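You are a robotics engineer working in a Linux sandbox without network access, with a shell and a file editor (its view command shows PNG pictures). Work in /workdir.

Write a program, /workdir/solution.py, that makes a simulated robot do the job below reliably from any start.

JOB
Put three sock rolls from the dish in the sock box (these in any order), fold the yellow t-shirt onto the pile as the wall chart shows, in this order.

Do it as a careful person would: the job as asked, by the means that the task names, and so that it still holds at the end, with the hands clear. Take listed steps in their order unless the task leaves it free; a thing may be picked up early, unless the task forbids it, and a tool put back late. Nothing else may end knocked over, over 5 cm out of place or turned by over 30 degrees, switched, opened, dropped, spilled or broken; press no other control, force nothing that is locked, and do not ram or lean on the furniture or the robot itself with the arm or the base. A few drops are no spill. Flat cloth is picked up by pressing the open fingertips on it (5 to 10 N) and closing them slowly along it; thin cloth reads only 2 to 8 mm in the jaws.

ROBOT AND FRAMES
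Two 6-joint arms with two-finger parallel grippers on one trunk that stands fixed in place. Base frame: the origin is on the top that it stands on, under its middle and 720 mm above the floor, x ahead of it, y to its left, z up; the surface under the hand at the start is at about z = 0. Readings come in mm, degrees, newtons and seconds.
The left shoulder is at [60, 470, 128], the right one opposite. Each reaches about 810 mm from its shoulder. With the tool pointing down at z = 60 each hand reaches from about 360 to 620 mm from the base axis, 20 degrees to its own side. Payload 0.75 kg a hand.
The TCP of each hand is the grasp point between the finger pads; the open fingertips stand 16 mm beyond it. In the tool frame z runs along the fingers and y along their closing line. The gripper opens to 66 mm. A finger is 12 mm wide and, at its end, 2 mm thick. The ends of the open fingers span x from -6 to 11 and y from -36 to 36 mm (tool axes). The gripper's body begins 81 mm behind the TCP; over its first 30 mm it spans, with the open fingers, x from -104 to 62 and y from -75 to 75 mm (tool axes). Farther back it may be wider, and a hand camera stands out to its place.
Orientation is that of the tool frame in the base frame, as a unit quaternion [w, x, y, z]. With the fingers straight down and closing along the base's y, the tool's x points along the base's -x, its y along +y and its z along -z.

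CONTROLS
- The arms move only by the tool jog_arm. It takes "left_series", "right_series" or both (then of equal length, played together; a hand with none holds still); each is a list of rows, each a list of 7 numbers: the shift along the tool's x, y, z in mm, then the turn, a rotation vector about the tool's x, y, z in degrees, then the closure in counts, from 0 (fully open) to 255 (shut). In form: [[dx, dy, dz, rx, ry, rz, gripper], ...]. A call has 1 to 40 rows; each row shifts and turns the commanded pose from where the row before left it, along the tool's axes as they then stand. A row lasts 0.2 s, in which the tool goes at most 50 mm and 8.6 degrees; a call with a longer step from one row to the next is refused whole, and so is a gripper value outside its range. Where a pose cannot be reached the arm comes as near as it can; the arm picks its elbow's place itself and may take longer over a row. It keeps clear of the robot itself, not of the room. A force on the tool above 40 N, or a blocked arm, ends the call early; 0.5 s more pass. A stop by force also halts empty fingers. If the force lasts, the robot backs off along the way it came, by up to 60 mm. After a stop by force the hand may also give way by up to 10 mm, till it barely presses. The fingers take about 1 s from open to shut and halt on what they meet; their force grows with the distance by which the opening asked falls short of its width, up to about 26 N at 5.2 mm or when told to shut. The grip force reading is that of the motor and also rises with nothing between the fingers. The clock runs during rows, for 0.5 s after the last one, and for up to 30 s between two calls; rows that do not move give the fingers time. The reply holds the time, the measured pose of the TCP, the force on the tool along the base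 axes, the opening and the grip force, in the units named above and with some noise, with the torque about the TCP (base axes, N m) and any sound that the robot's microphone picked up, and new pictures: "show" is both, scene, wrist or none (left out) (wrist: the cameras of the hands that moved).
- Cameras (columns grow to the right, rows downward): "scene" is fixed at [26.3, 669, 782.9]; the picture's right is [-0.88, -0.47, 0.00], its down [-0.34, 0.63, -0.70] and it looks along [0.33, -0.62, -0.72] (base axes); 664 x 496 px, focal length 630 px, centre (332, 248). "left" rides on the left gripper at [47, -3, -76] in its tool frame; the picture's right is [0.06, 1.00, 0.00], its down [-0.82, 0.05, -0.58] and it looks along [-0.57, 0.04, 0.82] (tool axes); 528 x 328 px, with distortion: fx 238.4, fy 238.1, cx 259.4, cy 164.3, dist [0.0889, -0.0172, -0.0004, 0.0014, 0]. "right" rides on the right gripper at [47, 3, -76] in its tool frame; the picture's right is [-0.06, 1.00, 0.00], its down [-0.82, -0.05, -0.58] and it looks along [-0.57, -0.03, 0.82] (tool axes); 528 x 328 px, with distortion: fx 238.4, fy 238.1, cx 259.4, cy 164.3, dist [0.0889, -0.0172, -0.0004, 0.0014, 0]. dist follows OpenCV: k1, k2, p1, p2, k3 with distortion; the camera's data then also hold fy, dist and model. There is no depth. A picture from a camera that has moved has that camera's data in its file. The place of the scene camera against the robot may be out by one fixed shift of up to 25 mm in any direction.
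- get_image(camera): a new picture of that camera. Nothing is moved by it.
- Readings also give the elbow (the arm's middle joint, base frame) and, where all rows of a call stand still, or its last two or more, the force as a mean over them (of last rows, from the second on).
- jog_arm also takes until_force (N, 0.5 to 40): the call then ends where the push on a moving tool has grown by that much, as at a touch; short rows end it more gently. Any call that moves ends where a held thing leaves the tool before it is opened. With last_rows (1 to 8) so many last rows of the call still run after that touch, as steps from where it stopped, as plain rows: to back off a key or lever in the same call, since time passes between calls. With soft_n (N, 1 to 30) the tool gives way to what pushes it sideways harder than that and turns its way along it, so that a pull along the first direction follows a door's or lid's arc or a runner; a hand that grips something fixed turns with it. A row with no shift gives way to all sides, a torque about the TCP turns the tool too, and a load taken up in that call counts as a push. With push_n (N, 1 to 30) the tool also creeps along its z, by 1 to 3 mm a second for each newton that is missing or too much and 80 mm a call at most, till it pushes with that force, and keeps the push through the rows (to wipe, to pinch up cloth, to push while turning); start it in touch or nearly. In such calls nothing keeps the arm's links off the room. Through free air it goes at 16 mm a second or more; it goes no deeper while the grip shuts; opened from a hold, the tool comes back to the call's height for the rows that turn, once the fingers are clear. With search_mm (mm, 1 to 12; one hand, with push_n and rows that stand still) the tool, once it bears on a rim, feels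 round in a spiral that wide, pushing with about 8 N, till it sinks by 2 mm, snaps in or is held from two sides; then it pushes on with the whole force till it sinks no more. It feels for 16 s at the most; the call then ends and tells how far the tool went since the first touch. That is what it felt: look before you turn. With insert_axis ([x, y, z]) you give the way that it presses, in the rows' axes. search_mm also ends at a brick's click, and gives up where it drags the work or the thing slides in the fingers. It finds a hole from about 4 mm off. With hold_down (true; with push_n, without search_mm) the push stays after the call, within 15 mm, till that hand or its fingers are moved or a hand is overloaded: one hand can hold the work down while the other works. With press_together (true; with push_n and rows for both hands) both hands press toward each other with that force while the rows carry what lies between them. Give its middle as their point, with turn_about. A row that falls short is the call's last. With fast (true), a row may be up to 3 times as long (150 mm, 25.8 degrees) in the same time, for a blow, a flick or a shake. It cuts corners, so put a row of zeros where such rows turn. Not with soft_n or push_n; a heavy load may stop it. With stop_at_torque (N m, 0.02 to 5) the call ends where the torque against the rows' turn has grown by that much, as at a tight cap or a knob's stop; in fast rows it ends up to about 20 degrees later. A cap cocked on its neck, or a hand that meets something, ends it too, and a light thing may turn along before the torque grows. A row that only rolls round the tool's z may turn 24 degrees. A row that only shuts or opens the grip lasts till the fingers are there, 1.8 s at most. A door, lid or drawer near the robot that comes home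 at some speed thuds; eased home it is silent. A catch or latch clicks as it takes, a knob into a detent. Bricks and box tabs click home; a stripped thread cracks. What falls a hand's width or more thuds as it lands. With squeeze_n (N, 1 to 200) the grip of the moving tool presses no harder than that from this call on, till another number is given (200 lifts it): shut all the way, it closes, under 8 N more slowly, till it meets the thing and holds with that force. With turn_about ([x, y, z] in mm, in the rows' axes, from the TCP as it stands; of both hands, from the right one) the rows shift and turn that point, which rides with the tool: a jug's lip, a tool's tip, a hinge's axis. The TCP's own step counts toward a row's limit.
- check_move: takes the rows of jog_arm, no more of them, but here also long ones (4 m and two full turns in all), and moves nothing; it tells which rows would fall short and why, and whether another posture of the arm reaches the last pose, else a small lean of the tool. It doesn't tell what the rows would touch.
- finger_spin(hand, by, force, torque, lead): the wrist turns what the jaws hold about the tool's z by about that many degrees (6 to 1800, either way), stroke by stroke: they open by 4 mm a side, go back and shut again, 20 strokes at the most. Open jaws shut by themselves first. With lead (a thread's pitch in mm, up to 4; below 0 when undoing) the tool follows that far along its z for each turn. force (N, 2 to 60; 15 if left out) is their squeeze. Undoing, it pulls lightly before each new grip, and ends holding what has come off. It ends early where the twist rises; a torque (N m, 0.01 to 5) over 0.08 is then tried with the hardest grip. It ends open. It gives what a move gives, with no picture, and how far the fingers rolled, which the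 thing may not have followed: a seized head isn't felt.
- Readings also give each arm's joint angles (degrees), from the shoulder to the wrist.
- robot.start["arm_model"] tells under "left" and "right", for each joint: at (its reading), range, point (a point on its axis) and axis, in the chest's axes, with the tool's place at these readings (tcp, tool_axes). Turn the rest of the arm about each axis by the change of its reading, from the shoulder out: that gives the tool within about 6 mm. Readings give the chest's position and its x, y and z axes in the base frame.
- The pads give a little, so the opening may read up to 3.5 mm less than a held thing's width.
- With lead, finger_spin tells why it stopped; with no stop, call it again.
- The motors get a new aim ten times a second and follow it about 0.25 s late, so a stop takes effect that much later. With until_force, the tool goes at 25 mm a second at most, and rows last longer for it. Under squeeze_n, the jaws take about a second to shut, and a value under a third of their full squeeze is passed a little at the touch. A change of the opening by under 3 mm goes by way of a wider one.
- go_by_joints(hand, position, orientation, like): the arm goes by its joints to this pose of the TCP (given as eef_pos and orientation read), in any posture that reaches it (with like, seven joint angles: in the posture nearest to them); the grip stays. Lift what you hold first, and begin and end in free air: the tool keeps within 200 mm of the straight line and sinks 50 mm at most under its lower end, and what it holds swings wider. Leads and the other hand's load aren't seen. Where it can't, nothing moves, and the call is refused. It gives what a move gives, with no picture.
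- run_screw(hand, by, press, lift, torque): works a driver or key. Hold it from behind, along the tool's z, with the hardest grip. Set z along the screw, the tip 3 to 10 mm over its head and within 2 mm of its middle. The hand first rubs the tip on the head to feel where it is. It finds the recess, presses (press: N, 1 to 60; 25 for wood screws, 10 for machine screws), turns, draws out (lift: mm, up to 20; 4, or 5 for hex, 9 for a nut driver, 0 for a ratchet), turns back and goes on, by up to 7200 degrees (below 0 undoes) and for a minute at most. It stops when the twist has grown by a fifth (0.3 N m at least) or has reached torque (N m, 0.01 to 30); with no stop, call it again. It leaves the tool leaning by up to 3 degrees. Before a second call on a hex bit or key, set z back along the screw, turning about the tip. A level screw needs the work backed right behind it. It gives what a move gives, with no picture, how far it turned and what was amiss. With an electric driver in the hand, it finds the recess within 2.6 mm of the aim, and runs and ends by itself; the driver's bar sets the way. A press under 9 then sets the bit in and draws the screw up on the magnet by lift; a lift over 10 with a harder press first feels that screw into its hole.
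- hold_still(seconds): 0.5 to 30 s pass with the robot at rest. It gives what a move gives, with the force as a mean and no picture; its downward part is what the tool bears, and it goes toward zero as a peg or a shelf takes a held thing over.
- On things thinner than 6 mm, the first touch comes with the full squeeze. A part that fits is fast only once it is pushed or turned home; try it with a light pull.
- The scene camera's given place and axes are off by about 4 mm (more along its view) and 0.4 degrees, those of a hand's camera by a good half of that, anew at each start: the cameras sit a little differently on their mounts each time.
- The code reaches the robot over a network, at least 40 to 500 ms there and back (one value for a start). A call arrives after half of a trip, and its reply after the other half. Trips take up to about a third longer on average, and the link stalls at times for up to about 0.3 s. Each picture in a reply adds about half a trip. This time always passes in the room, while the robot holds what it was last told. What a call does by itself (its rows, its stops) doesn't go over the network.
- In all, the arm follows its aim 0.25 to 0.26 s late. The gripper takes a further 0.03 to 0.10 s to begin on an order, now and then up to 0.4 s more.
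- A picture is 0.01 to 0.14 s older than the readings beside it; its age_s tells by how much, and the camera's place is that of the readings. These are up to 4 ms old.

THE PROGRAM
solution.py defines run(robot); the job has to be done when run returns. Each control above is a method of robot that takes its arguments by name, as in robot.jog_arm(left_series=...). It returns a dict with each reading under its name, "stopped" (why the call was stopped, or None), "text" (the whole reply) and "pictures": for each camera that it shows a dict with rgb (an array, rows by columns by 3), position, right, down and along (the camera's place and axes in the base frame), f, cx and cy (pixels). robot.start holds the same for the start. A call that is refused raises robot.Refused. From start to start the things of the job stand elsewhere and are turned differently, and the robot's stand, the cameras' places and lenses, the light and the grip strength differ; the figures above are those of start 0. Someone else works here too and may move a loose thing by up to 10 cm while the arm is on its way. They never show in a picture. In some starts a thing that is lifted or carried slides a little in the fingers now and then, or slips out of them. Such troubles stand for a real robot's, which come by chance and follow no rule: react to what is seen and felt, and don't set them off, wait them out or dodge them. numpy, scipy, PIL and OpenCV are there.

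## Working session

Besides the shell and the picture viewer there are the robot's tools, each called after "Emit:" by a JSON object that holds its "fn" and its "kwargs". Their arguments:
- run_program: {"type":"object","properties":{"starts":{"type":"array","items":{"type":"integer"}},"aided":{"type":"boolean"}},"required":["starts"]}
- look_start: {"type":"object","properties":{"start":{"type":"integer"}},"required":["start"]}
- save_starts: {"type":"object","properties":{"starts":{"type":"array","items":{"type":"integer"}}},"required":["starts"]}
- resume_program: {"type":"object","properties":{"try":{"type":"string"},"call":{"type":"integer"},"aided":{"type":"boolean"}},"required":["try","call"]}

Start 0 reads:
time_s: 0.0
left_eef_pos: [264.2, 325.1, 339.3]
left_orientation: [-0.003, 0.0, 1.0, 0.002]
left_wrist_force: [0.9, 0.2, 0.6]
left_ft_torque: [0.02, 0.02, -0.03]
left_width: 66.0
left_gripper_force: 0.1
left_joint angles: [35.4, -16.6, 0.0, 85.8, 0.0, 111.2, 35.4]
left_elbow: [37.1, 487.0, 433.2]
right_eef_pos: [396.0, -470.0, 204.7]
right_orientation: [-0.005, 0.001, 1.0, -0.001]
right_wrist_force: [-0.1, 0.1, 0.5]
right_ft_torque: [0.0, -0.01, 0.0]
right_width: 66.0
right_gripper_force: 0.0
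right_joint angles: [0.1, -3.9, 0.0, 99.0, -0.1, 85.4, 0.1]
right_elbow: [99.0, -469.8, 431.1]
chest position: [0.1, -0.1, 127.9]
chest axes: [[1.0, 0.0, 0.0], [0.0, 1.0, 0.0], [0.0, 0.0, 1.0]]
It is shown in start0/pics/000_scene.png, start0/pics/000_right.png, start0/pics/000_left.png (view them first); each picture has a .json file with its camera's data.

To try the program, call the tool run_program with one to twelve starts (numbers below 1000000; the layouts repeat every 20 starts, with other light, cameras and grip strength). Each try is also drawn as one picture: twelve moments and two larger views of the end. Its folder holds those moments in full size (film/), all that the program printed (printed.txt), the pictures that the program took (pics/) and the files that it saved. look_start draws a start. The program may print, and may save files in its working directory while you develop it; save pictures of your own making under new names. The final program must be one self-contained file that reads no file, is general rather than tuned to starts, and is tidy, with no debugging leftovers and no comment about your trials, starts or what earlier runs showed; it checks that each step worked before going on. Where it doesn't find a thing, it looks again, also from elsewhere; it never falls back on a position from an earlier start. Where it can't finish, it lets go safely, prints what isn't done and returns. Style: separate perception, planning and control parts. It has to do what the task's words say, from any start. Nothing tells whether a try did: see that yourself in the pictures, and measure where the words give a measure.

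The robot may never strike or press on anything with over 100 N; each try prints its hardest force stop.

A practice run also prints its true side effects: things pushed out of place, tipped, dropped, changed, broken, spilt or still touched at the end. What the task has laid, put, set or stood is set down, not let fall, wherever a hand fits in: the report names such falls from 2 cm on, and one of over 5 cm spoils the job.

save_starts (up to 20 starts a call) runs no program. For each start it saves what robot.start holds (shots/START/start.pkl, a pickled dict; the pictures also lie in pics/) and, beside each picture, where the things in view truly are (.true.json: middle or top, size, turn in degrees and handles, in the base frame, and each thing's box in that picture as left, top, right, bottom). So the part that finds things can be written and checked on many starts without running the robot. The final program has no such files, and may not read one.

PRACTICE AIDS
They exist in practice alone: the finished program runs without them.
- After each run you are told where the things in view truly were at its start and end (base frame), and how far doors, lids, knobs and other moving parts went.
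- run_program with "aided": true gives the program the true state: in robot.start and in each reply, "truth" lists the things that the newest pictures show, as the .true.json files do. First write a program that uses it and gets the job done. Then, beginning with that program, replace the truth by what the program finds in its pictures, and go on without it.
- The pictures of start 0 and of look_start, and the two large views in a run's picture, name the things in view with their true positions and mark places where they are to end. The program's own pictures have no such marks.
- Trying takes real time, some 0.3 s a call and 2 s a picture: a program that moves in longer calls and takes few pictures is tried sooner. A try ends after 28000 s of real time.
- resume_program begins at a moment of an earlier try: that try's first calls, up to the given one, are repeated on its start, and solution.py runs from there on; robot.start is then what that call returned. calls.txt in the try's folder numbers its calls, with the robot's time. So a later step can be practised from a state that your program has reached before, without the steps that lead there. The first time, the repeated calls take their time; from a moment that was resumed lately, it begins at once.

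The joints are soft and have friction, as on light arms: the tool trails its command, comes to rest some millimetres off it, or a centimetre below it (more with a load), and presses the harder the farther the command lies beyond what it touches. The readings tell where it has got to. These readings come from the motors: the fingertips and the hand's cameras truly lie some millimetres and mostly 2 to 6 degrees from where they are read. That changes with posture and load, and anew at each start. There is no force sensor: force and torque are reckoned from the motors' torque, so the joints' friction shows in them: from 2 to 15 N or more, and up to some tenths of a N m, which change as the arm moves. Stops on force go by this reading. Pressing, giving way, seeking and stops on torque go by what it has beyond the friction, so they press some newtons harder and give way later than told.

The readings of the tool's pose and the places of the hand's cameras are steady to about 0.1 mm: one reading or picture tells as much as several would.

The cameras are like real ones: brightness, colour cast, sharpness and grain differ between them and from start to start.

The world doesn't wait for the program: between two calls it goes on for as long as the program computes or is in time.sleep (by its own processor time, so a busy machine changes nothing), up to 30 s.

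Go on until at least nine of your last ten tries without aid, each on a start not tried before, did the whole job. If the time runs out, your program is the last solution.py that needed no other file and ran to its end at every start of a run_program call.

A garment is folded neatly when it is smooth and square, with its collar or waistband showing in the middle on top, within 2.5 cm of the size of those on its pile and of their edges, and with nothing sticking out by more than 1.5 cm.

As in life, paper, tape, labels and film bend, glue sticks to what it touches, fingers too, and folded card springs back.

```bash
cd /workdir; ls -laR . | head -50; cat start0/pics/*.json; nproc; free -g; python3 -V; pip list 2>/dev/null
```

```text
.:
total 16
drwxr-xr-x  4 agent agent 4096 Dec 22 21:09 .
drwxr-xr-x 22 root  root  4096 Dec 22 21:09 ..
drwxr-xr-x  2 agent agent 4096 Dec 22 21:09 pics
drwxr-xr-x  3 agent agent 4096 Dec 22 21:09 start0

./pics:
total 8
drwxr-xr-x 2 agent agent 4096 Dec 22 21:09 .
drwxr-xr-x 4 agent agent 4096 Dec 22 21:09 ..

./start0:
total 12
drwxr-xr-x 3 agent agent 4096 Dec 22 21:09 .
drwxr-xr-x 4 agent agent 4096 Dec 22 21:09 ..
drwxr-xr-x 2 agent agent 4096 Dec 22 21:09 pics

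./start0/pics:
total 940
drwxr-xr-x 2 agent agent   4096 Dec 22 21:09 .
drwxr-xr-x 3 agent agent   4096 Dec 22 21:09 ..
-rw-r--r-- 1 agent agent    274 Jan  1  1970 000_left.json
-rw-r--r-- 1 agent agent 227032 Jan  1  1970 000_left.png
-rw-r--r-- 1 agent agent    275 Jan  1  1970 000_right.json
-rw-r--r-- 1 agent agent 192054 Jan  1  1970 000_right.png
-rw-r--r-- 1 agent agent    194 Jan  1  1970 000_scene.json
-rw-r--r-- 1 agent agent 518637 Jan  1  1970 000_scene.png
{"position": [218.5, 321.5, 414.8], "right": [-0.0588, 0.9983, 0.0049], "down": [0.8199, 0.0455, 0.5707], "along": [0.5696, 0.0377, -0.8211], "f": 238.4, "cx": 259.4, "cy": 164.3, "fy": 238.1, "dist": [0.0889, -0.0172, -0.0004, 0.0014, 0], "model": "radial", "age_s": 0.018}{"position": [349.0, -467.5, 281.4], "right": [0.063, 0.998, -0.0025], "down": [0.8223, -0.0505, 0.5668], "along": [0.5656, -0.0378, -0.8238], "f": 238.4, "cx": 259.4, "cy": 164.3, "fy": 238.1, "dist": [0.0889, -0.0172, -0.0004, 0.0014, 0], "model": "radial", "age_s": 0.035}{"position": [26.3, 669.0, 782.9], "right": [-0.884, -0.4674, 0.0], "down": [-0.3351, 0.6337, -0.6972], "along": [0.3259, -0.6163, -0.7169], "f": 630.2, "cx": 332.0, "cy": 248.0, "age_s": 0.091}2
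               total        used        free      shared  buff/cache   available
Mem:               3           0           3           0           0           3
Swap:              0           0           0
Python 3.13.15
```

View /workdir/start0/pics/000_scene.png

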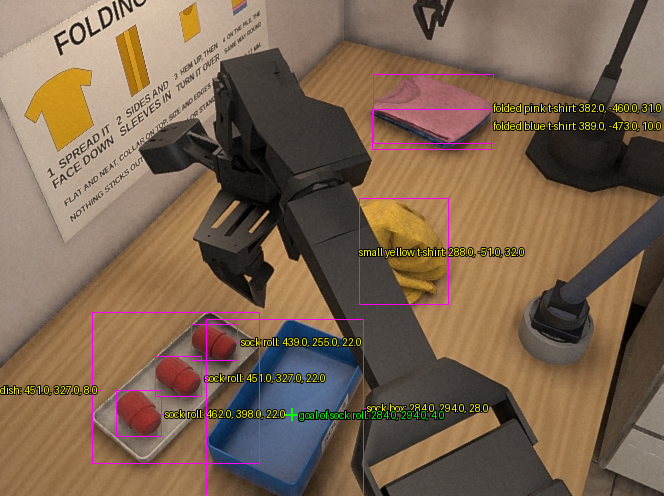

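View /workdir/start0/pics/000_right.png

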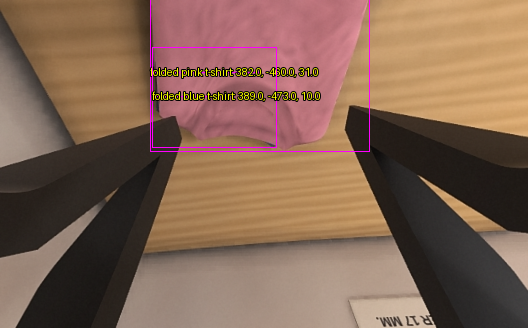

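View /workdir/start0/pics/000_left.png

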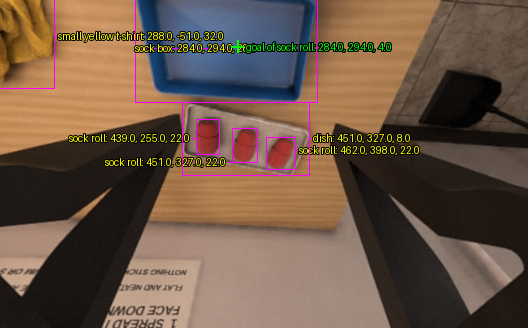

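Emit:
{"fn": "save_starts", "kwargs": {"starts": [0,1,2,3,4,5,6,7,8,9,10,11,12,13,14,15,16,17,18,19]}}

```text
shots/0: start.pkl, pics/000_scene.true.json, pics/000_right.true.json, pics/000_left.true.json
shots/1: start.pkl, pics/000_scene.true.json, pics/000_right.true.json, pics/000_left.true.json
shots/2: start.pkl, pics/000_scene.true.json, pics/000_right.true.json, pics/000_left.true.json
shots/3: start.pkl, pics/000_scene.true.json, pics/000_right.true.json, pics/000_left.true.json
shots/4: start.pkl, pics/000_scene.true.json, pics/000_right.true.json, pics/000_left.true.json
shots/5: start.pkl, pics/000_scene.true.json, pics/000_right.true.json, pics/000_left.true.json
shots/6: start.pkl, pics/000_scene.true.json, pics/000_right.true.json, pics/000_left.true.json
shots/7: start.pkl, pics/000_scene.true.json, pics/000_right.true.json, pics/000_left.true.json
shots/8: start.pkl, pics/000_scene.true.json, pics/000_right.true.json, pics/000_left.true.json
shots/9: start.pkl, pics/000_scene.true.json, pics/000_right.true.json, pics/000_left.true.json
shots/10: start.pkl, pics/000_scene.true.json, pics/000_right.true.json, pics/000_left.true.json
shots/11: start.pkl, pics/000_scene.true.json, pics/000_right.true.json, pics/000_left.true.json
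shots/12: start.pkl, pics/000_scene.true.json, pics/000_right.true.json, pics/000_left.true.json
shots/13: start.pkl, pics/000_scene.true.json, pics/000_right.true.json, pics/000_left.true.json
shots/14: start.pkl, pics/000_scene.true.json, pics/000_right.true.json, pics/000_left.true.json
shots/15: start.pkl, pics/000_scene.true.json, pics/000_right.true.json, pics/000_left.true.json
shots/16: start.pkl, pics/000_scene.true.json, pics/000_right.true.json, pics/000_left.true.json
shots/17: start.pkl, pics/000_scene.true.json, pics/000_right.true.json, pics/000_left.true.json
shots/18: start.pkl, pics/000_scene.true.json, pics/000_right.true.json, pics/000_left.true.json
shots/19: start.pkl, pics/000_scene.true.json, pics/000_right.true.json, pics/000_left.true.json
```

```bash
cd /workdir; ls shots/0 shots/0/pics; cat shots/0/pics/000_scene.true.json; echo; python3 -c "
import pickle,pprint
d=pickle.load(open('shots/0/start.pkl','rb'))
for k,v in d.items():
    if k=='pictures':
        for c,p in v.items(): print(c,{a:(b.shape if a=='rgb' else b) for a,b in p.items()})
    else: print(k,':',v)
import numpy,scipy,cv2,PIL
print(numpy.__version__,scipy.__version__,cv2.__version__,PIL.__version__)
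"; python3 -c "help('modules')" 2>/dev/null | tail -80; which gcc g++ cc clang rustc go
```

```text
shots/0:
pics
start.pkl

shots/0/pics:
000_left.json
000_left.png
000_left.true.json
000_right.json
000_right.png
000_right.true.json
000_scene.json
000_scene.png
000_scene.true.json
{"time_s": 0.0, "things": [{"name": "sock roll", "centre": [462.0, 398.0, 22.0], "size": [40.0, 64.0, 35.0], "yaw": -106.0, "tilt": 0, "foot_top_z": [4.0, 39.0], "box": [116, 390, 161, 436]}, {"name": "sock box", "top": [284.0, 294.0, 4.0], "size": [214.0, 124.0], "yaw": -88.0}, {"name": "sock roll", "centre": [439.0, 255.0, 22.0], "size": [40.0, 64.0, 35.0], "yaw": -92.0, "tilt": 0, "foot_top_z": [4.0, 39.0], "box": [191, 324, 237, 360]}, {"name": "sock roll", "centre": [451.0, 327.0, 22.0], "size": [40.0, 64.0, 35.0], "yaw": -99.0, "tilt": 0, "foot_top_z": [4.0, 39.0], "box": [155, 356, 201, 396]}, {"name": "small yellow t-shirt", "centre": [288.0, -51.0, 32.0], "corners": [[217.0, 49.0, 4.0], [187.0, 0.0, 4.0], [336.0, -168.0, 8.0], [387.0, -95.0, 2.0]], "top_z": 111.0, "own_corners": [[209.0, -55.0, 1.0], [281.0, -47.0, 1.0], [337.0, -149.0, 1.0], [233.0, 26.0, 1.0]], "lies_open": 0.21, "neck": [372.0, -73.0, 5.0], "box": [359, 198, 448, 304]}, {"name": "folded pink t-shirt", "centre": [382.0, -460.0, 31.0], "size": [189.0, 229.0, 21.0], "yaw": -102.0, "tilt": 0, "foot_top_z": [21.0, 42.0], "box": [373, 74, 493, 143]}, {"name": "folded blue t-shirt", "centre": [389.0, -473.0, 10.0], "size": [189.0, 229.0, 21.0], "yaw": -105.0, "tilt": 0, "foot_top_z": [-2.0, 22.0], "box": [372, 109, 491, 149]}, {"name": "sock box", "centre": [284.0, 294.0, 28.0], "size": [220.0, 130.0, 55.0], "yaw": -88.0, "tilt": 0, "foot_top_z": [0.0, 55.0], "box": [206, 319, 363, 496]}, {"name": "dish", "centre": [451.0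, 327.0, 8.0], "size": [230.0, 110.0, 16.0], "yaw": -99.0, "tilt": 0, "foot_top_z": [0.0, 16.0], "box": [92, 312, 259, 463]}]}
stopped : None
text : time_s: 0.0
left_eef_pos: [264.2, 325.1, 339.3]
left_orientation: [-0.003, 0.0, 1.0, 0.002]
left_wrist_force: [0.9, 0.2, 0.6]
left_ft_torque: [0.02, 0.02, -0.03]
left_width: 66.0
left_gripper_force: 0.1
left_joint angles: [35.4, -16.6, 0.0, 85.8, 0.0, 111.2, 35.4]
left_elbow: [37.1, 487.0, 433.2]
right_eef_pos: [396.0, -470.0, 204.7]
right_orientation: [-0.005, 0.001, 1.0, -0.001]
right_wrist_force: [-0.1, 0.1, 0.5]
right_ft_torque: [0.0, -0.01, 0.0]
right_width: 66.0
right_gripper_force: 0.0
right_joint angles: [0.1, -3.9, 0.0, 99.0, -0.1, 85.4, 0.1]
right_elbow: [99.0, -469.8, 431.1]
chest position: [0.1, -0.1, 127.9]
chest axes: [[1.0, 0.0, 0.0], [0.0, 1.0, 0.0], [0.0, 0.0, 1.0]]
time_s : 0.0
left_eef_pos : [264.2, 325.1, 339.3]
left_orientation : [-0.003, 0.0, 1.0, 0.002]
left_wrist_force : [0.9, 0.2, 0.6]
left_ft_torque : [0.02, 0.02, -0.03]
left_width : 66.0
left_gripper_force : 0.1
left_joint angles : [35.4, -16.6, 0.0, 85.8, 0.0, 111.2, 35.4]
left_elbow : [37.1, 487.0, 433.2]
right_eef_pos : [396.0, -470.0, 204.7]
right_orientation : [-0.005, 0.001, 1.0, -0.001]
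right_wrist_force : [-0.1, 0.1, 0.5]
right_ft_torque : [0.0, -0.01, 0.0]
right_width : 66.0
right_gripper_force : 0.0
right_joint angles : [0.1, -3.9, 0.0, 99.0, -0.1, 85.4, 0.1]
right_elbow : [99.0, -469.8, 431.1]
chest position : [0.1, -0.1, 127.9]
chest axes : [[1.0, 0.0, 0.0], [0.0, 1.0, 0.0], [0.0, 0.0, 1.0]]
scene {'position': array([ 26.3, 669. , 782.9]), 'right': array([-0.884 , -0.4674,  0.    ]), 'down': array([-0.3351,  0.6337, -0.6972]), 'along': array([ 0.3259, -0.6163, -0.7169]), 'f': 630.2, 'cx': 332.0, 'cy': 248.0, 'age_s': 0.091, 'rgb': (496, 664, 3)}
right {'position': array([ 349. , -467.5,  281.4]), 'right': array([ 0.063 ,  0.998 , -0.0025]), 'down': array([ 0.8223, -0.0505,  0.5668]), 'along': array([ 0.5656, -0.0378, -0.8238]), 'f': 238.4, 'cx': 259.4, 'cy': 164.3, 'fy': 238.1, 'dist': array([ 0.0889, -0.0172, -0.0004,  0.0014,  0.    ]), 'model': 'radial', 'age_s': 0.035, 'rgb': (328, 528, 3)}
left {'position': array([218.5, 321.5, 414.8]), 'right': array([-0.0588,  0.9983,  0.0049]), 'down': array([0.8199, 0.0455, 0.5707]), 'along': array([ 0.5696,  0.0377, -0.8211]), 'f': 238.4, 'cx': 259.4, 'cy': 164.3, 'fy': 238.1, 'dist': array([ 0.0889, -0.0172, -0.0004,  0.0014,  0.    ]), 'model': 'radial', 'age_s': 0.018, 'rgb': (328, 528, 3)}
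arm_model : {'left': {'at': [35.4, -16.62, 0.0, 85.81, 0.01, 111.22, 35.38], 'range': [[-175.0, 175.0], [-104.0, 70.0], [0.0, 0.0], [2.0, 178.0], [-175.0, 175.0], [-105.0, 126.0], [-175.0, 175.0]], 'point': [[60.0, 470.0, -48.0], [60.0, 470.0, 0.0], [60.0, 470.0, 0.0], [36.6, 486.7, 304.5], [189.0, 378.3, 375.6], [265.2, 324.2, 411.1], [264.5, 324.6, 306.4]], 'axis': [[0.0, 0.0, -1.0], [0.5793, 0.8151, 0.0], [0.0, 0.0, 0.0], [0.5793, 0.8151, 0.0], [-0.7619, 0.5415, -0.3553], [0.5793, 0.8151, -0.0001], [0.0059, -0.004, 1.0]], 'slides': [False, False, False, False, False, False, False], 'tcp': [264.0, 325.0, 211.4], 'tool_axes': [[-1.0, -0.0003, 0.0051], [-0.0003, 1.0, 0.004], [-0.0051, 0.004, -1.0]]}, 'right': {'at': [0.07, -3.87, 0.0, 99.05, -0.13, 85.44, 0.13], 'range': [[-175.0, 175.0], [-104.0, 70.0], [0.0, 0.0], [2.0, 178.0], [-175.0, 175.0], [-105.0, 126.0], [-175.0, 175.0]], 'point': [[60.0, -470.0, -48.0], [60.0, -470.0, 0.0], [60.0, -470.0, 0.0], [99.2, -469.9, 303.4], [298.3, -469.7, 285.3], [397.9, -469.6, 276.3], [396.8, -469.8, 171.6]], 'axis': [[0.0, 0.0, 1.0], [-0.0013, 1.0, 0.0], [0.0, 0.0, 0.0], [-0.0013, 1.0, 0.0], [0.9959, 0.0013, -0.0902], [-0.0015, 1.0, -0.0022], [-0.0107, -0.0023, -0.9999]], 'slides': [False, False, False, False, False, False, False], 'tcp': [395.9, -470.0, 76.6], 'tool_axes': [[-0.9999, 0.0017, 0.0099], [0.0016, 1.0, -0.0023], [-0.0099, -0.0023, -0.9999]]}}
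2.3.5 1.16.1 4.12.0 12.3.0
__future__          _string             fileinput           resource
__hello__           _strptime           fnmatch             rlcompleter
__phello__          _struct             fractions           robot_link
_abc                _suggestions        fsspec              runpy
_aix_support        _symtable           ftplib              sched
_android_support    _sysconfig          functools           scipy
_apple_support      _sysconfigdata__linux_x86_64-linux-gnu gc                  secrets
_ast                _testbuffer         genericpath         select
_asyncio            _testcapi           getopt              selectors
_bisect             _testclinic         getpass             shelve
_blake2             _testclinic_limited gettext             shlex
_bz2                _testexternalinspection glfw                shutil
_codecs             _testimportmultiple glob                signal
_codecs_cn          _testinternalcapi   graphlib            site
_codecs_hk          _testlimitedcapi    grp                 smtplib
_codecs_iso2022     _testmultiphase     gzip                socket
_codecs_jp          _testsinglephase    hashlib             socketserver
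_codecs_kr          _thread             heapq               sqlite3
_codecs_tw          _threading_local    hmac                sre_compile
_collections        _tokenize           html                sre_constants
_collections_abc    _tracemalloc        http                sre_parse
_colorize           _typing             idlelib             ssl
_compat_pickle      _uuid               imaplib             stat
_compression        _warnings           importlib           statistics
_contextvars        _weakref            importlib_resources string
_csv                _weakrefset         inspect             stringprep
_ctypes             _xxtestfuzz         io                  struct
_ctypes_test        _zoneinfo           ipaddress           subprocess
_curses             abc                 itertools           symtable
_curses_panel       absl                json                sys
_datetime           antigravity         keyword             sysconfig
_dbm                argparse            linecache           syslog
_decimal            array               locale              tabnanny
_elementtree        ast                 logging             tarfile
_functools          asyncio             lzma                tempfile
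_gdbm               atexit              mailbox             termios
_hashlib            base64              marshal             test
_heapq              bdb                 math                textwrap
_imp                binascii            mimetypes           this
_interpchannels     bisect              mmap                threading
_interpqueues       builtins            modulefinder        time
_interpreters       bz2                 mujoco              timeit
_io                 cProfile            multiprocessing     tkinter
_ios_support        calendar            netrc               token
_json               cmath               ntpath              tokenize
_locale             cmd                 nturl2path          tomllib
_lsprof             code                numbers             trace
_lzma               codecs              numpy               traceback
_markupbase         codeop              opcode              tracemalloc
_md5                collections         operator            tty
_multibytecodec     colorsys            optparse            turtle
_multiprocessing    compileall          os                  turtledemo
_opcode             concurrent          pathlib             types
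_opcode_metadata    configparser        pdb                 typing
_operator           contextlib          pickle              typing_extensions
_osx_support        contextvars         pickletools         unicodedata
_pickle             copy                pkgutil             unittest
_posixshmem         copyreg             platform            urllib
_posixsubprocess    csv                 plistlib            uuid
_py_abc             ctypes              poplib              venv
_pydatetime         curses              posix               warnings
_pydecimal          cv2                 posixpath           wave
_pyio               dataclasses         pprint              weakref
_pylong             datetime            profile             webbrowser
_pyrepl             dbm                 pstats              wsgiref
_queue              decimal             pty                 xml
_random             difflib             pwd                 xmlrpc
_sha1               dis                 py_compile          xxlimited
_sha2               doctest             pyclbr              xxlimited_35
_sha3               email               pydoc               xxsubtype
_signal             encodings           pydoc_data          zipapp
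_sitebuiltins       ensurepip           pyexpat             zipfile
_socket             enum                queue               zipimport
_sqlite3            errno               quopri              zipp
_sre                etils               random              zlib
_ssl                faulthandler        re                  zoneinfo

Enter any module name to get more help.  Or, type "modules spam" to search
for modules whose name or summary contain the string "spam".
which: no gcc in (/usr/local/sbin:/usr/local/bin:/usr/sbin:/usr/bin:/sbin:/bin)
which: no g++ in (/usr/local/sbin:/usr/local/bin:/usr/sbin:/usr/bin:/sbin:/bin)
which: no cc in (/usr/local/sbin:/usr/local/bin:/usr/sbin:/usr/bin:/sbin:/bin)
which: no clang in (/usr/local/sbin:/usr/local/bin:/usr/sbin:/usr/bin:/sbin:/bin)
which: no rustc in (/usr/local/sbin:/usr/local/bin:/usr/sbin:/usr/bin:/sbin:/bin)
which: no go in (/usr/local/sbin:/usr/local/bin:/usr/sbin:/usr/bin:/sbin:/bin)
```

```bash
cd /workdir; mkdir -p tmp; python3 -c "
import pickle,numpy as np,cv2
for g in range(4):
    ims=[pickle.load(open(f'shots/{i}/start.pkl','rb'))['pictures']['scene']['rgb'] for i in range(g*6,min(20,g*6+6))]
    ims=[cv2.putText(np.ascontiguousarray(im),str(g*6+i),(10,30),0,1,(255,0,0),2) for i,im in enumerate(ims)]
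    print([im.shape for im in ims])
    while len(ims)<6: ims.append(ims[0]*0)
    cv2.imwrite(f'tmp/m{g}.png',np.vstack([np.hstack(ims[:3]),np.hstack(ims[3:])])[...,::-1])
"
```

```text
[(496, 664, 3), (496, 664, 3), (496, 664, 3), (496, 664, 3), (496, 664, 3), (496, 664, 3)]
[(496, 664, 3), (496, 664, 3), (496, 664, 3), (496, 664, 3), (496, 664, 3), (496, 664, 3)]
[(496, 664, 3), (496, 664, 3), (496, 664, 3), (496, 664, 3), (496, 664, 3), (496, 664, 3)]
[(496, 664, 3), (496, 664, 3)]
```

View /workdir/tmp/m0.png

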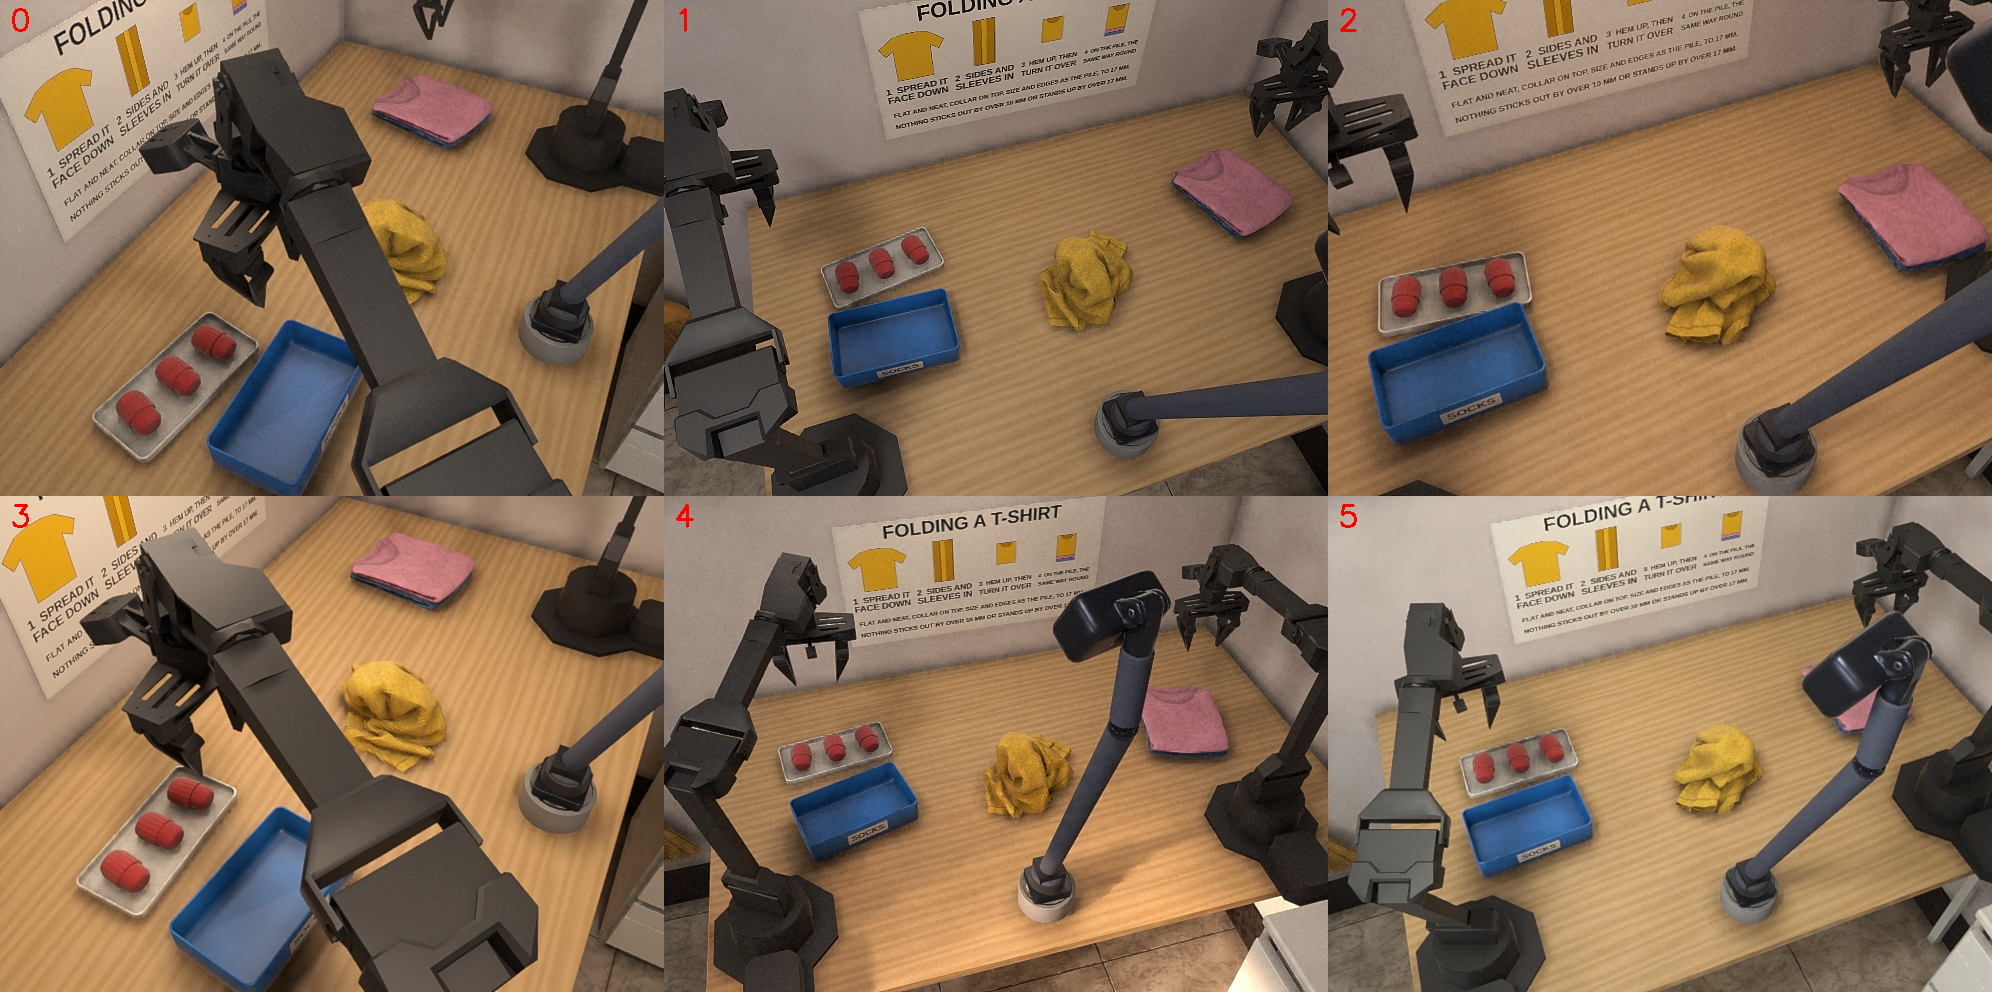

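View /workdir/tmp/m1.png

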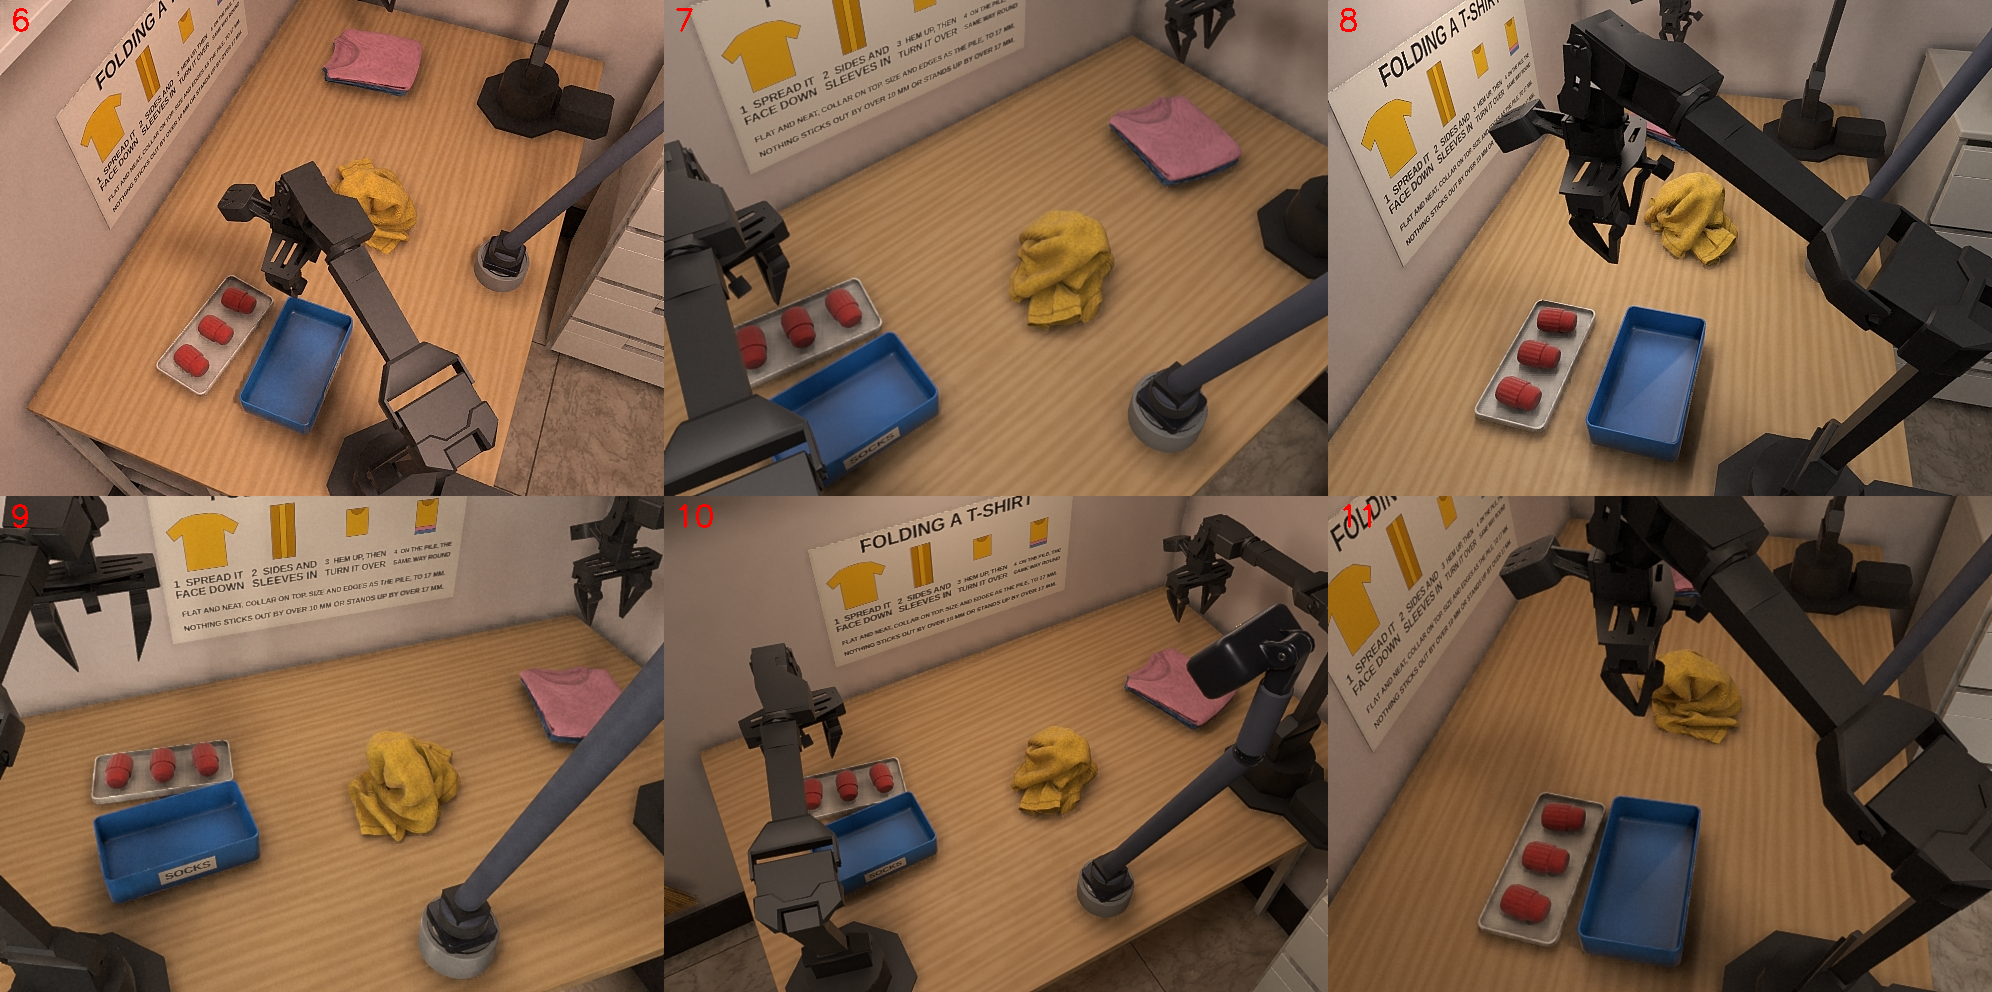

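View /workdir/tmp/m2.png

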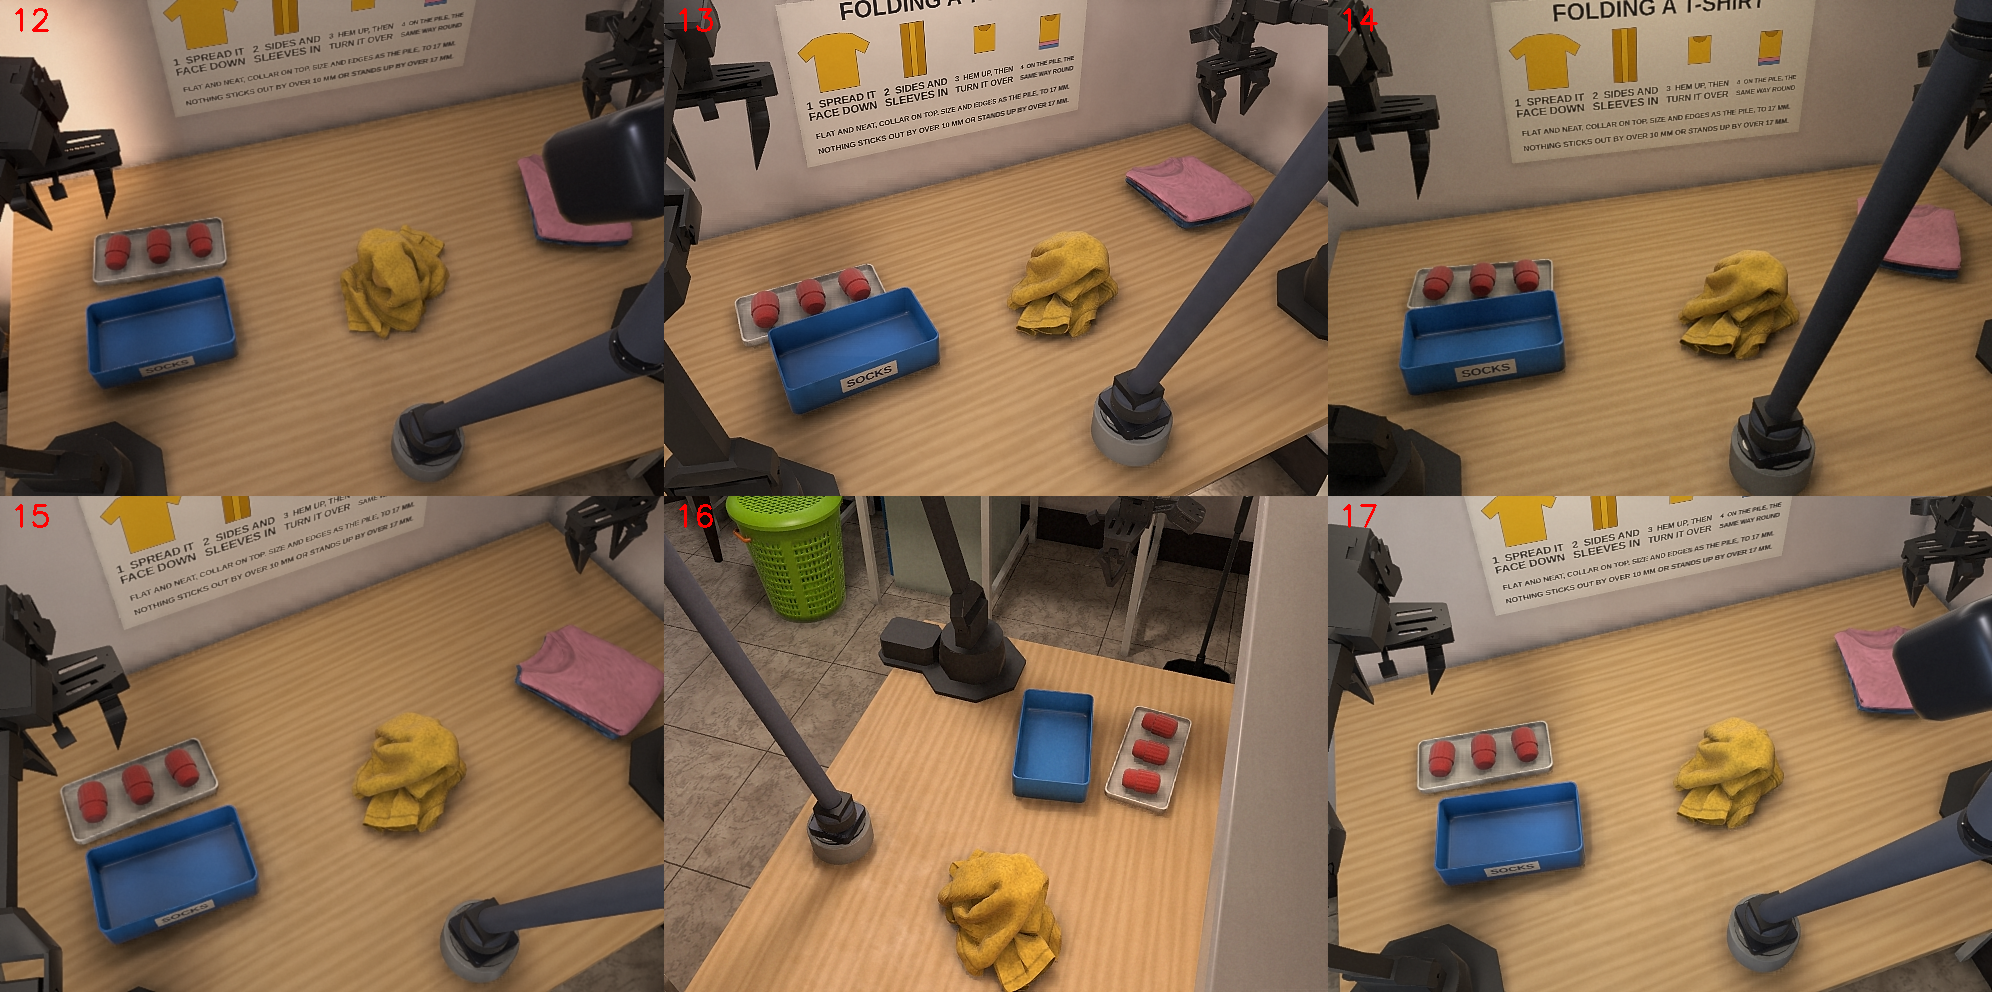

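```bash
cd /workdir; python3 -c "
import pickle,numpy as np,cv2,json
im=pickle.load(open('shots/13/start.pkl','rb'))['pictures']['scene']['rgb']
cv2.imwrite('tmp/chart.png',cv2.resize(im[0:180,100:450],None,fx=3.5,fy=3.5,interpolation=cv2.INTER_CUBIC)[...,::-1])
for i in range(20):
    d=pickle.load(open(f'shots/{i}/start.pkl','rb'))
    T={}
    for c in ['scene','left','right']:
        for t in json.load(open(f'shots/{i}/pics/000_{c}.true.json'))['things']:
            if 'centre' in t: T[t['name']]=t
    p=d['pictures']['scene']
    print(i,'cam',p['position'],p['f'],'L',d['left_eef_pos'],'R',d['right_eef_pos'])
    print('   ',' '.join(f\"{n[:11]}:{[int(v) for v in t['centre']]}/{t.get('yaw')}\" for n,t in T.items() if n!='sock roll'))
    s=T['small yellow t-shirt']; c=np.array(s['centre'])
    print('   ',(np.array(s['own_corners'])-c)[:,:2].astype(int).tolist(),(s['neck']-c)[:2],s['top_z'],s['lies_open'],T['folded pink t-shirt']['size'])
"
```

```text
0 cam [ 26.3 669.  782.9] 630.2 L [264.2, 325.1, 339.3] R [396.0, -470.0, 204.7]
    small yello:[288, -51, 32]/None folded pink:[382, -460, 31]/-102.0 folded blue:[389, -473, 10]/-105.0 sock box:[284, 294, 28]/-88.0 dish:[451, 327, 8]/-99.0
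    [[-79, -4], [-7, 4], [49, -98], [-55, 77]] [ 84. -22.] 111.0 0.21 [189.0, 229.0, 21.0]
1 cam [-219.4  287.4  917.4] 543.4 L [346.4, 484.9, 336.2] R [395.8, -470.1, 204.1]
    small yello:[288, -51, 32]/None folded pink:[399, -445, 31]/-72.0 folded blue:[412, -445, 10]/-75.0 sock box:[271, 333, 28]/-93.0 dish:[444, 325, 8]/-80.0
    [[-79, -4], [-7, 4], [49, -98], [-55, 77]] [ 84. -22.] 111.0 0.21 [189.0, 229.0, 21.0]
2 cam [-278.9  312.5  847.1] 677.8 L [276.8, 365.6, 368.7] R [395.7, -469.7, 204.1]
    small yello:[282, -69, 32]/None folded pink:[282, -434, 31]/-93.0 folded blue:[287, -448, 10]/-97.0 sock box:[285, 340, 28]/-90.0 dish:[442, 314, 8]/-99.0
    [[79, 4], [7, -4], [-49, 98], [55, -77]] [-84.  22.] 111.0 0.2 [189.0, 229.0, 21.0]
3 cam [ 26.5 660.7 753. ] 642.8 L [323.3, 326.5, 288.0] R [395.8, -470.1, 204.4]
    small yello:[288, -51, 32]/None folded pink:[420, -439, 31]/-95.0 folded blue:[430, -453, 10]/-98.0 sock box:[277, 336, 28]/-96.0 dish:[464, 318, 8]/-89.0
    [[-79, -4], [-7, 4], [49, -98], [-55, 77]] [ 84. -22.] 111.0 0.21 [189.0, 229.0, 21.0]
4 cam [-623.7  261.9 1057.2] 681.4 L [316.2, 323.4, 338.4] R [395.9, -470.1, 204.1]
    small yello:[288, -51, 32]/None folded pink:[357, -435, 31]/-104.0 folded blue:[365, -447, 10]/-107.0 sock box:[272, 305, 28]/-75.0 dish:[464, 327, 8]/-83.0
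    [[-79, -4], [-7, 4], [49, -98], [-55, 77]] [ 84. -22.] 111.0 0.21 [189.0, 229.0, 21.0]
5 cam [-506.4  363.6 1106.7] 681.4 L [268.5, 386.8, 339.0] R [395.9, -469.5, 204.9]
    small yello:[282, -69, 32]/None folded pink:[374, -440, 31]/-91.0 folded blue:[384, -450, 10]/-94.0 sock box:[274, 333, 28]/-86.0 dish:[447, 315, 8]/-89.0
    [[79, 4], [7, -4], [-49, 98], [55, -77]] [-84.  22.] 111.0 0.2 [189.0, 229.0, 21.0]
6 cam [  38.2  787.4 1154.8] 681.4 L [272.8, 318.3, 315.2] R [395.7, -470.1, 204.7]
    small yello:[288, -51, 32]/None folded pink:[431, -452, 31]/-83.0 folded blue:[444, -454, 10]/-85.0 sock box:[285, 340, 28]/-90.0 dish:[454, 333, 8]/-100.0
    [[-79, -4], [-7, 4], [49, -98], [-55, 77]] [ 84. -22.] 111.0 0.21 [189.0, 229.0, 21.0]
7 cam [-197.   441.4  859.2] 671.9 L [312.9, 398.6, 271.5] R [396.1, -469.5, 204.6]
    small yello:[282, -69, 32]/None folded pink:[382, -448, 31]/-102.0 folded blue:[390, -461, 10]/-105.0 sock box:[270, 338, 28]/-93.0 dish:[442, 323, 8]/-100.0
    [[79, 4], [7, -4], [-49, 98], [55, -77]] [-84.  22.] 111.0 0.2 [189.0, 229.0, 21.0]
8 cam [183.1 759.4 697.7] 529.0 L [302.9, 352.0, 336.8] R [396.2, -470.0, 204.6]
    small yello:[282, -69, 32]/None folded pink:[397, -453, 31]/-113.0 folded blue:[402, -460, 10]/-116.0 sock box:[278, 325, 28]/-92.0 dish:[460, 317, 8]/-93.0
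    [[79, 4], [7, -4], [-49, 98], [55, -77]] [-84.  22.] 111.0 0.2 [189.0, 229.0, 21.0]
9 cam [-389.7  304.   759.1] 642.8 L [287.4, 350.8, 357.3] R [395.8, -469.6, 204.5]
    small yello:[288, -51, 32]/None folded pink:[383, -457, 31]/-106.0 folded blue:[390, -468, 10]/-108.0 sock box:[280, 319, 28]/-86.0 dish:[458, 318, 8]/-98.0
    [[-79, -4], [-7, 4], [49, -98], [-55, 77]] [ 84. -22.] 111.0 0.21 [189.0, 229.0, 21.0]
10 cam [-444.1  456.1 1130.5] 681.4 L [298.1, 402.1, 310.2] R [395.9, -470.3, 204.1]
    small yello:[282, -69, 32]/None folded pink:[352, -449, 31]/-71.0 folded blue:[365, -450, 10]/-74.0 sock box:[285, 340, 28]/-90.0 dish:[444, 334, 8]/-102.0
    [[79, 4], [7, -4], [-49, 98], [55, -77]] [-84.  22.] 111.0 0.2 [189.0, 229.0, 21.0]
11 cam [196.5 727.7 731.9] 584.2 L [285.8, 306.3, 359.4] R [396.1, -469.7, 205.1]
    small yello:[288, -51, 32]/None folded pink:[301, -461, 31]/-76.0 folded blue:[314, -460, 10]/-79.0 sock box:[285, 333, 28]/-88.0 dish:[429, 328, 8]/-93.0
    [[-79, -4], [-7, 4], [49, -98], [-55, 77]] [ 84. -22.] 111.0 0.21 [189.0, 229.0, 21.0]
12 cam [-284.4  210.6  898.9] 629.9 L [310.1, 388.4, 302.4] R [395.9, -469.9, 204.4]
    small yello:[288, -51, 32]/None folded pink:[369, -439, 31]/-107.0 folded blue:[376, -449, 10]/-109.0 sock box:[284, 339, 28]/-91.0 dish:[465, 326, 8]/-95.0
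    [[-79, -4], [-7, 4], [49, -98], [-55, 77]] [ 84. -22.] 111.0 0.21 [189.0, 229.0, 21.0]
13 cam [-380.7  397.5  693.6] 632.2 L [321.1, 391.5, 344.3] R [395.7, -469.4, 205.0]
    small yello:[282, -69, 32]/None folded pink:[432, -445, 31]/-89.0 folded blue:[443, -453, 10]/-92.0 sock box:[284, 287, 28]/-88.0 dish:[431, 320, 8]/-91.0
    [[79, 4], [7, -4], [-49, 98], [55, -77]] [-84.  22.] 111.0 0.2 [189.0, 229.0, 21.0]
14 cam [-459.   267.4  673.1] 657.6 L [264.1, 404.3, 304.4] R [395.8, -469.5, 204.3]
    small yello:[282, -69, 32]/None folded pink:[402, -434, 31]/-121.0 folded blue:[405, -442, 10]/-123.0 sock box:[289, 328, 28]/-91.0 dish:[450, 327, 8]/-97.0
    [[79, 4], [7, -4], [-49, 98], [55, -77]] [-84.  22.] 111.0 0.2 [189.0, 229.0, 21.0]
15 cam [-186.4  308.4  916.3] 669.7 L [303.7, 368.9, 337.8] R [395.8, -469.8, 204.8]
    small yello:[282, -69, 32]/None folded pink:[295, -441, 31]/-68.0 folded blue:[308, -444, 10]/-70.0 sock box:[284, 330, 28]/-97.0 dish:[454, 328, 8]/-92.0
    [[79, 4], [7, -4], [-49, 98], [55, -77]] [-84.  22.] 111.0 0.2 [189.0, 229.0, 21.0]
16 cam [ 429.1 -517.8  933.2] 681.4 L [325.8, 458.7, 296.5] R [395.7, -469.7, 205.0]
    small yello:[288, -51, 32]/None folded pink:[387, -443, 31]/-80.0 folded blue:[400, -442, 10]/-82.0 sock box:[279, 288, 28]/-79.0 dish:[448, 329, 8]/-94.0
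    [[-79, -4], [-7, 4], [49, -98], [-55, 77]] [ 84. -22.] 111.0 0.21 [189.0, 229.0, 21.0]
17 cam [-270.6  243.2  896.9] 633.8 L [313.7, 379.5, 342.9] R [396.4, -470.0, 204.4]
    small yello:[282, -69, 32]/None folded pink:[410, -452, 31]/-105.0 folded blue:[417, -463, 10]/-108.0 sock box:[273, 311, 28]/-99.0 dish:[453, 329, 8]/-96.0
    [[79, 4], [7, -4], [-49, 98], [55, -77]] [-84.  22.] 111.0 0.2 [189.0, 229.0, 21.0]
18 cam [-365.2  427.9  701.6] 673.0 L [268.4, 364.8, 314.8] R [395.9, -469.5, 204.3]
    small yello:[288, -51, 32]/None folded pink:[440, -449, 31]/-94.0 folded blue:[449, -461, 10]/-96.0 sock box:[274, 325, 28]/-86.0 dish:[431, 331, 8]/-95.0
    [[-79, -4], [-7, 4], [49, -98], [-55, 77]] [ 84. -22.] 111.0 0.21 [189.0, 229.0, 21.0]
19 cam [-466.6  195.8  666.7] 563.2 L [333.2, 472.3, 265.1] R [396.0, -469.4, 204.9]
    small yello:[282, -69, 32]/None folded pink:[405, -439, 31]/-71.0 folded blue:[419, -440, 10]/-74.0 sock box:[275, 291, 28]/-99.0 dish:[448, 328, 8]/-84.0
    [[79, 4], [7, -4], [-49, 98], [55, -77]] [-84.  22.] 111.0 0.2 [189.0, 229.0, 21.0]
```

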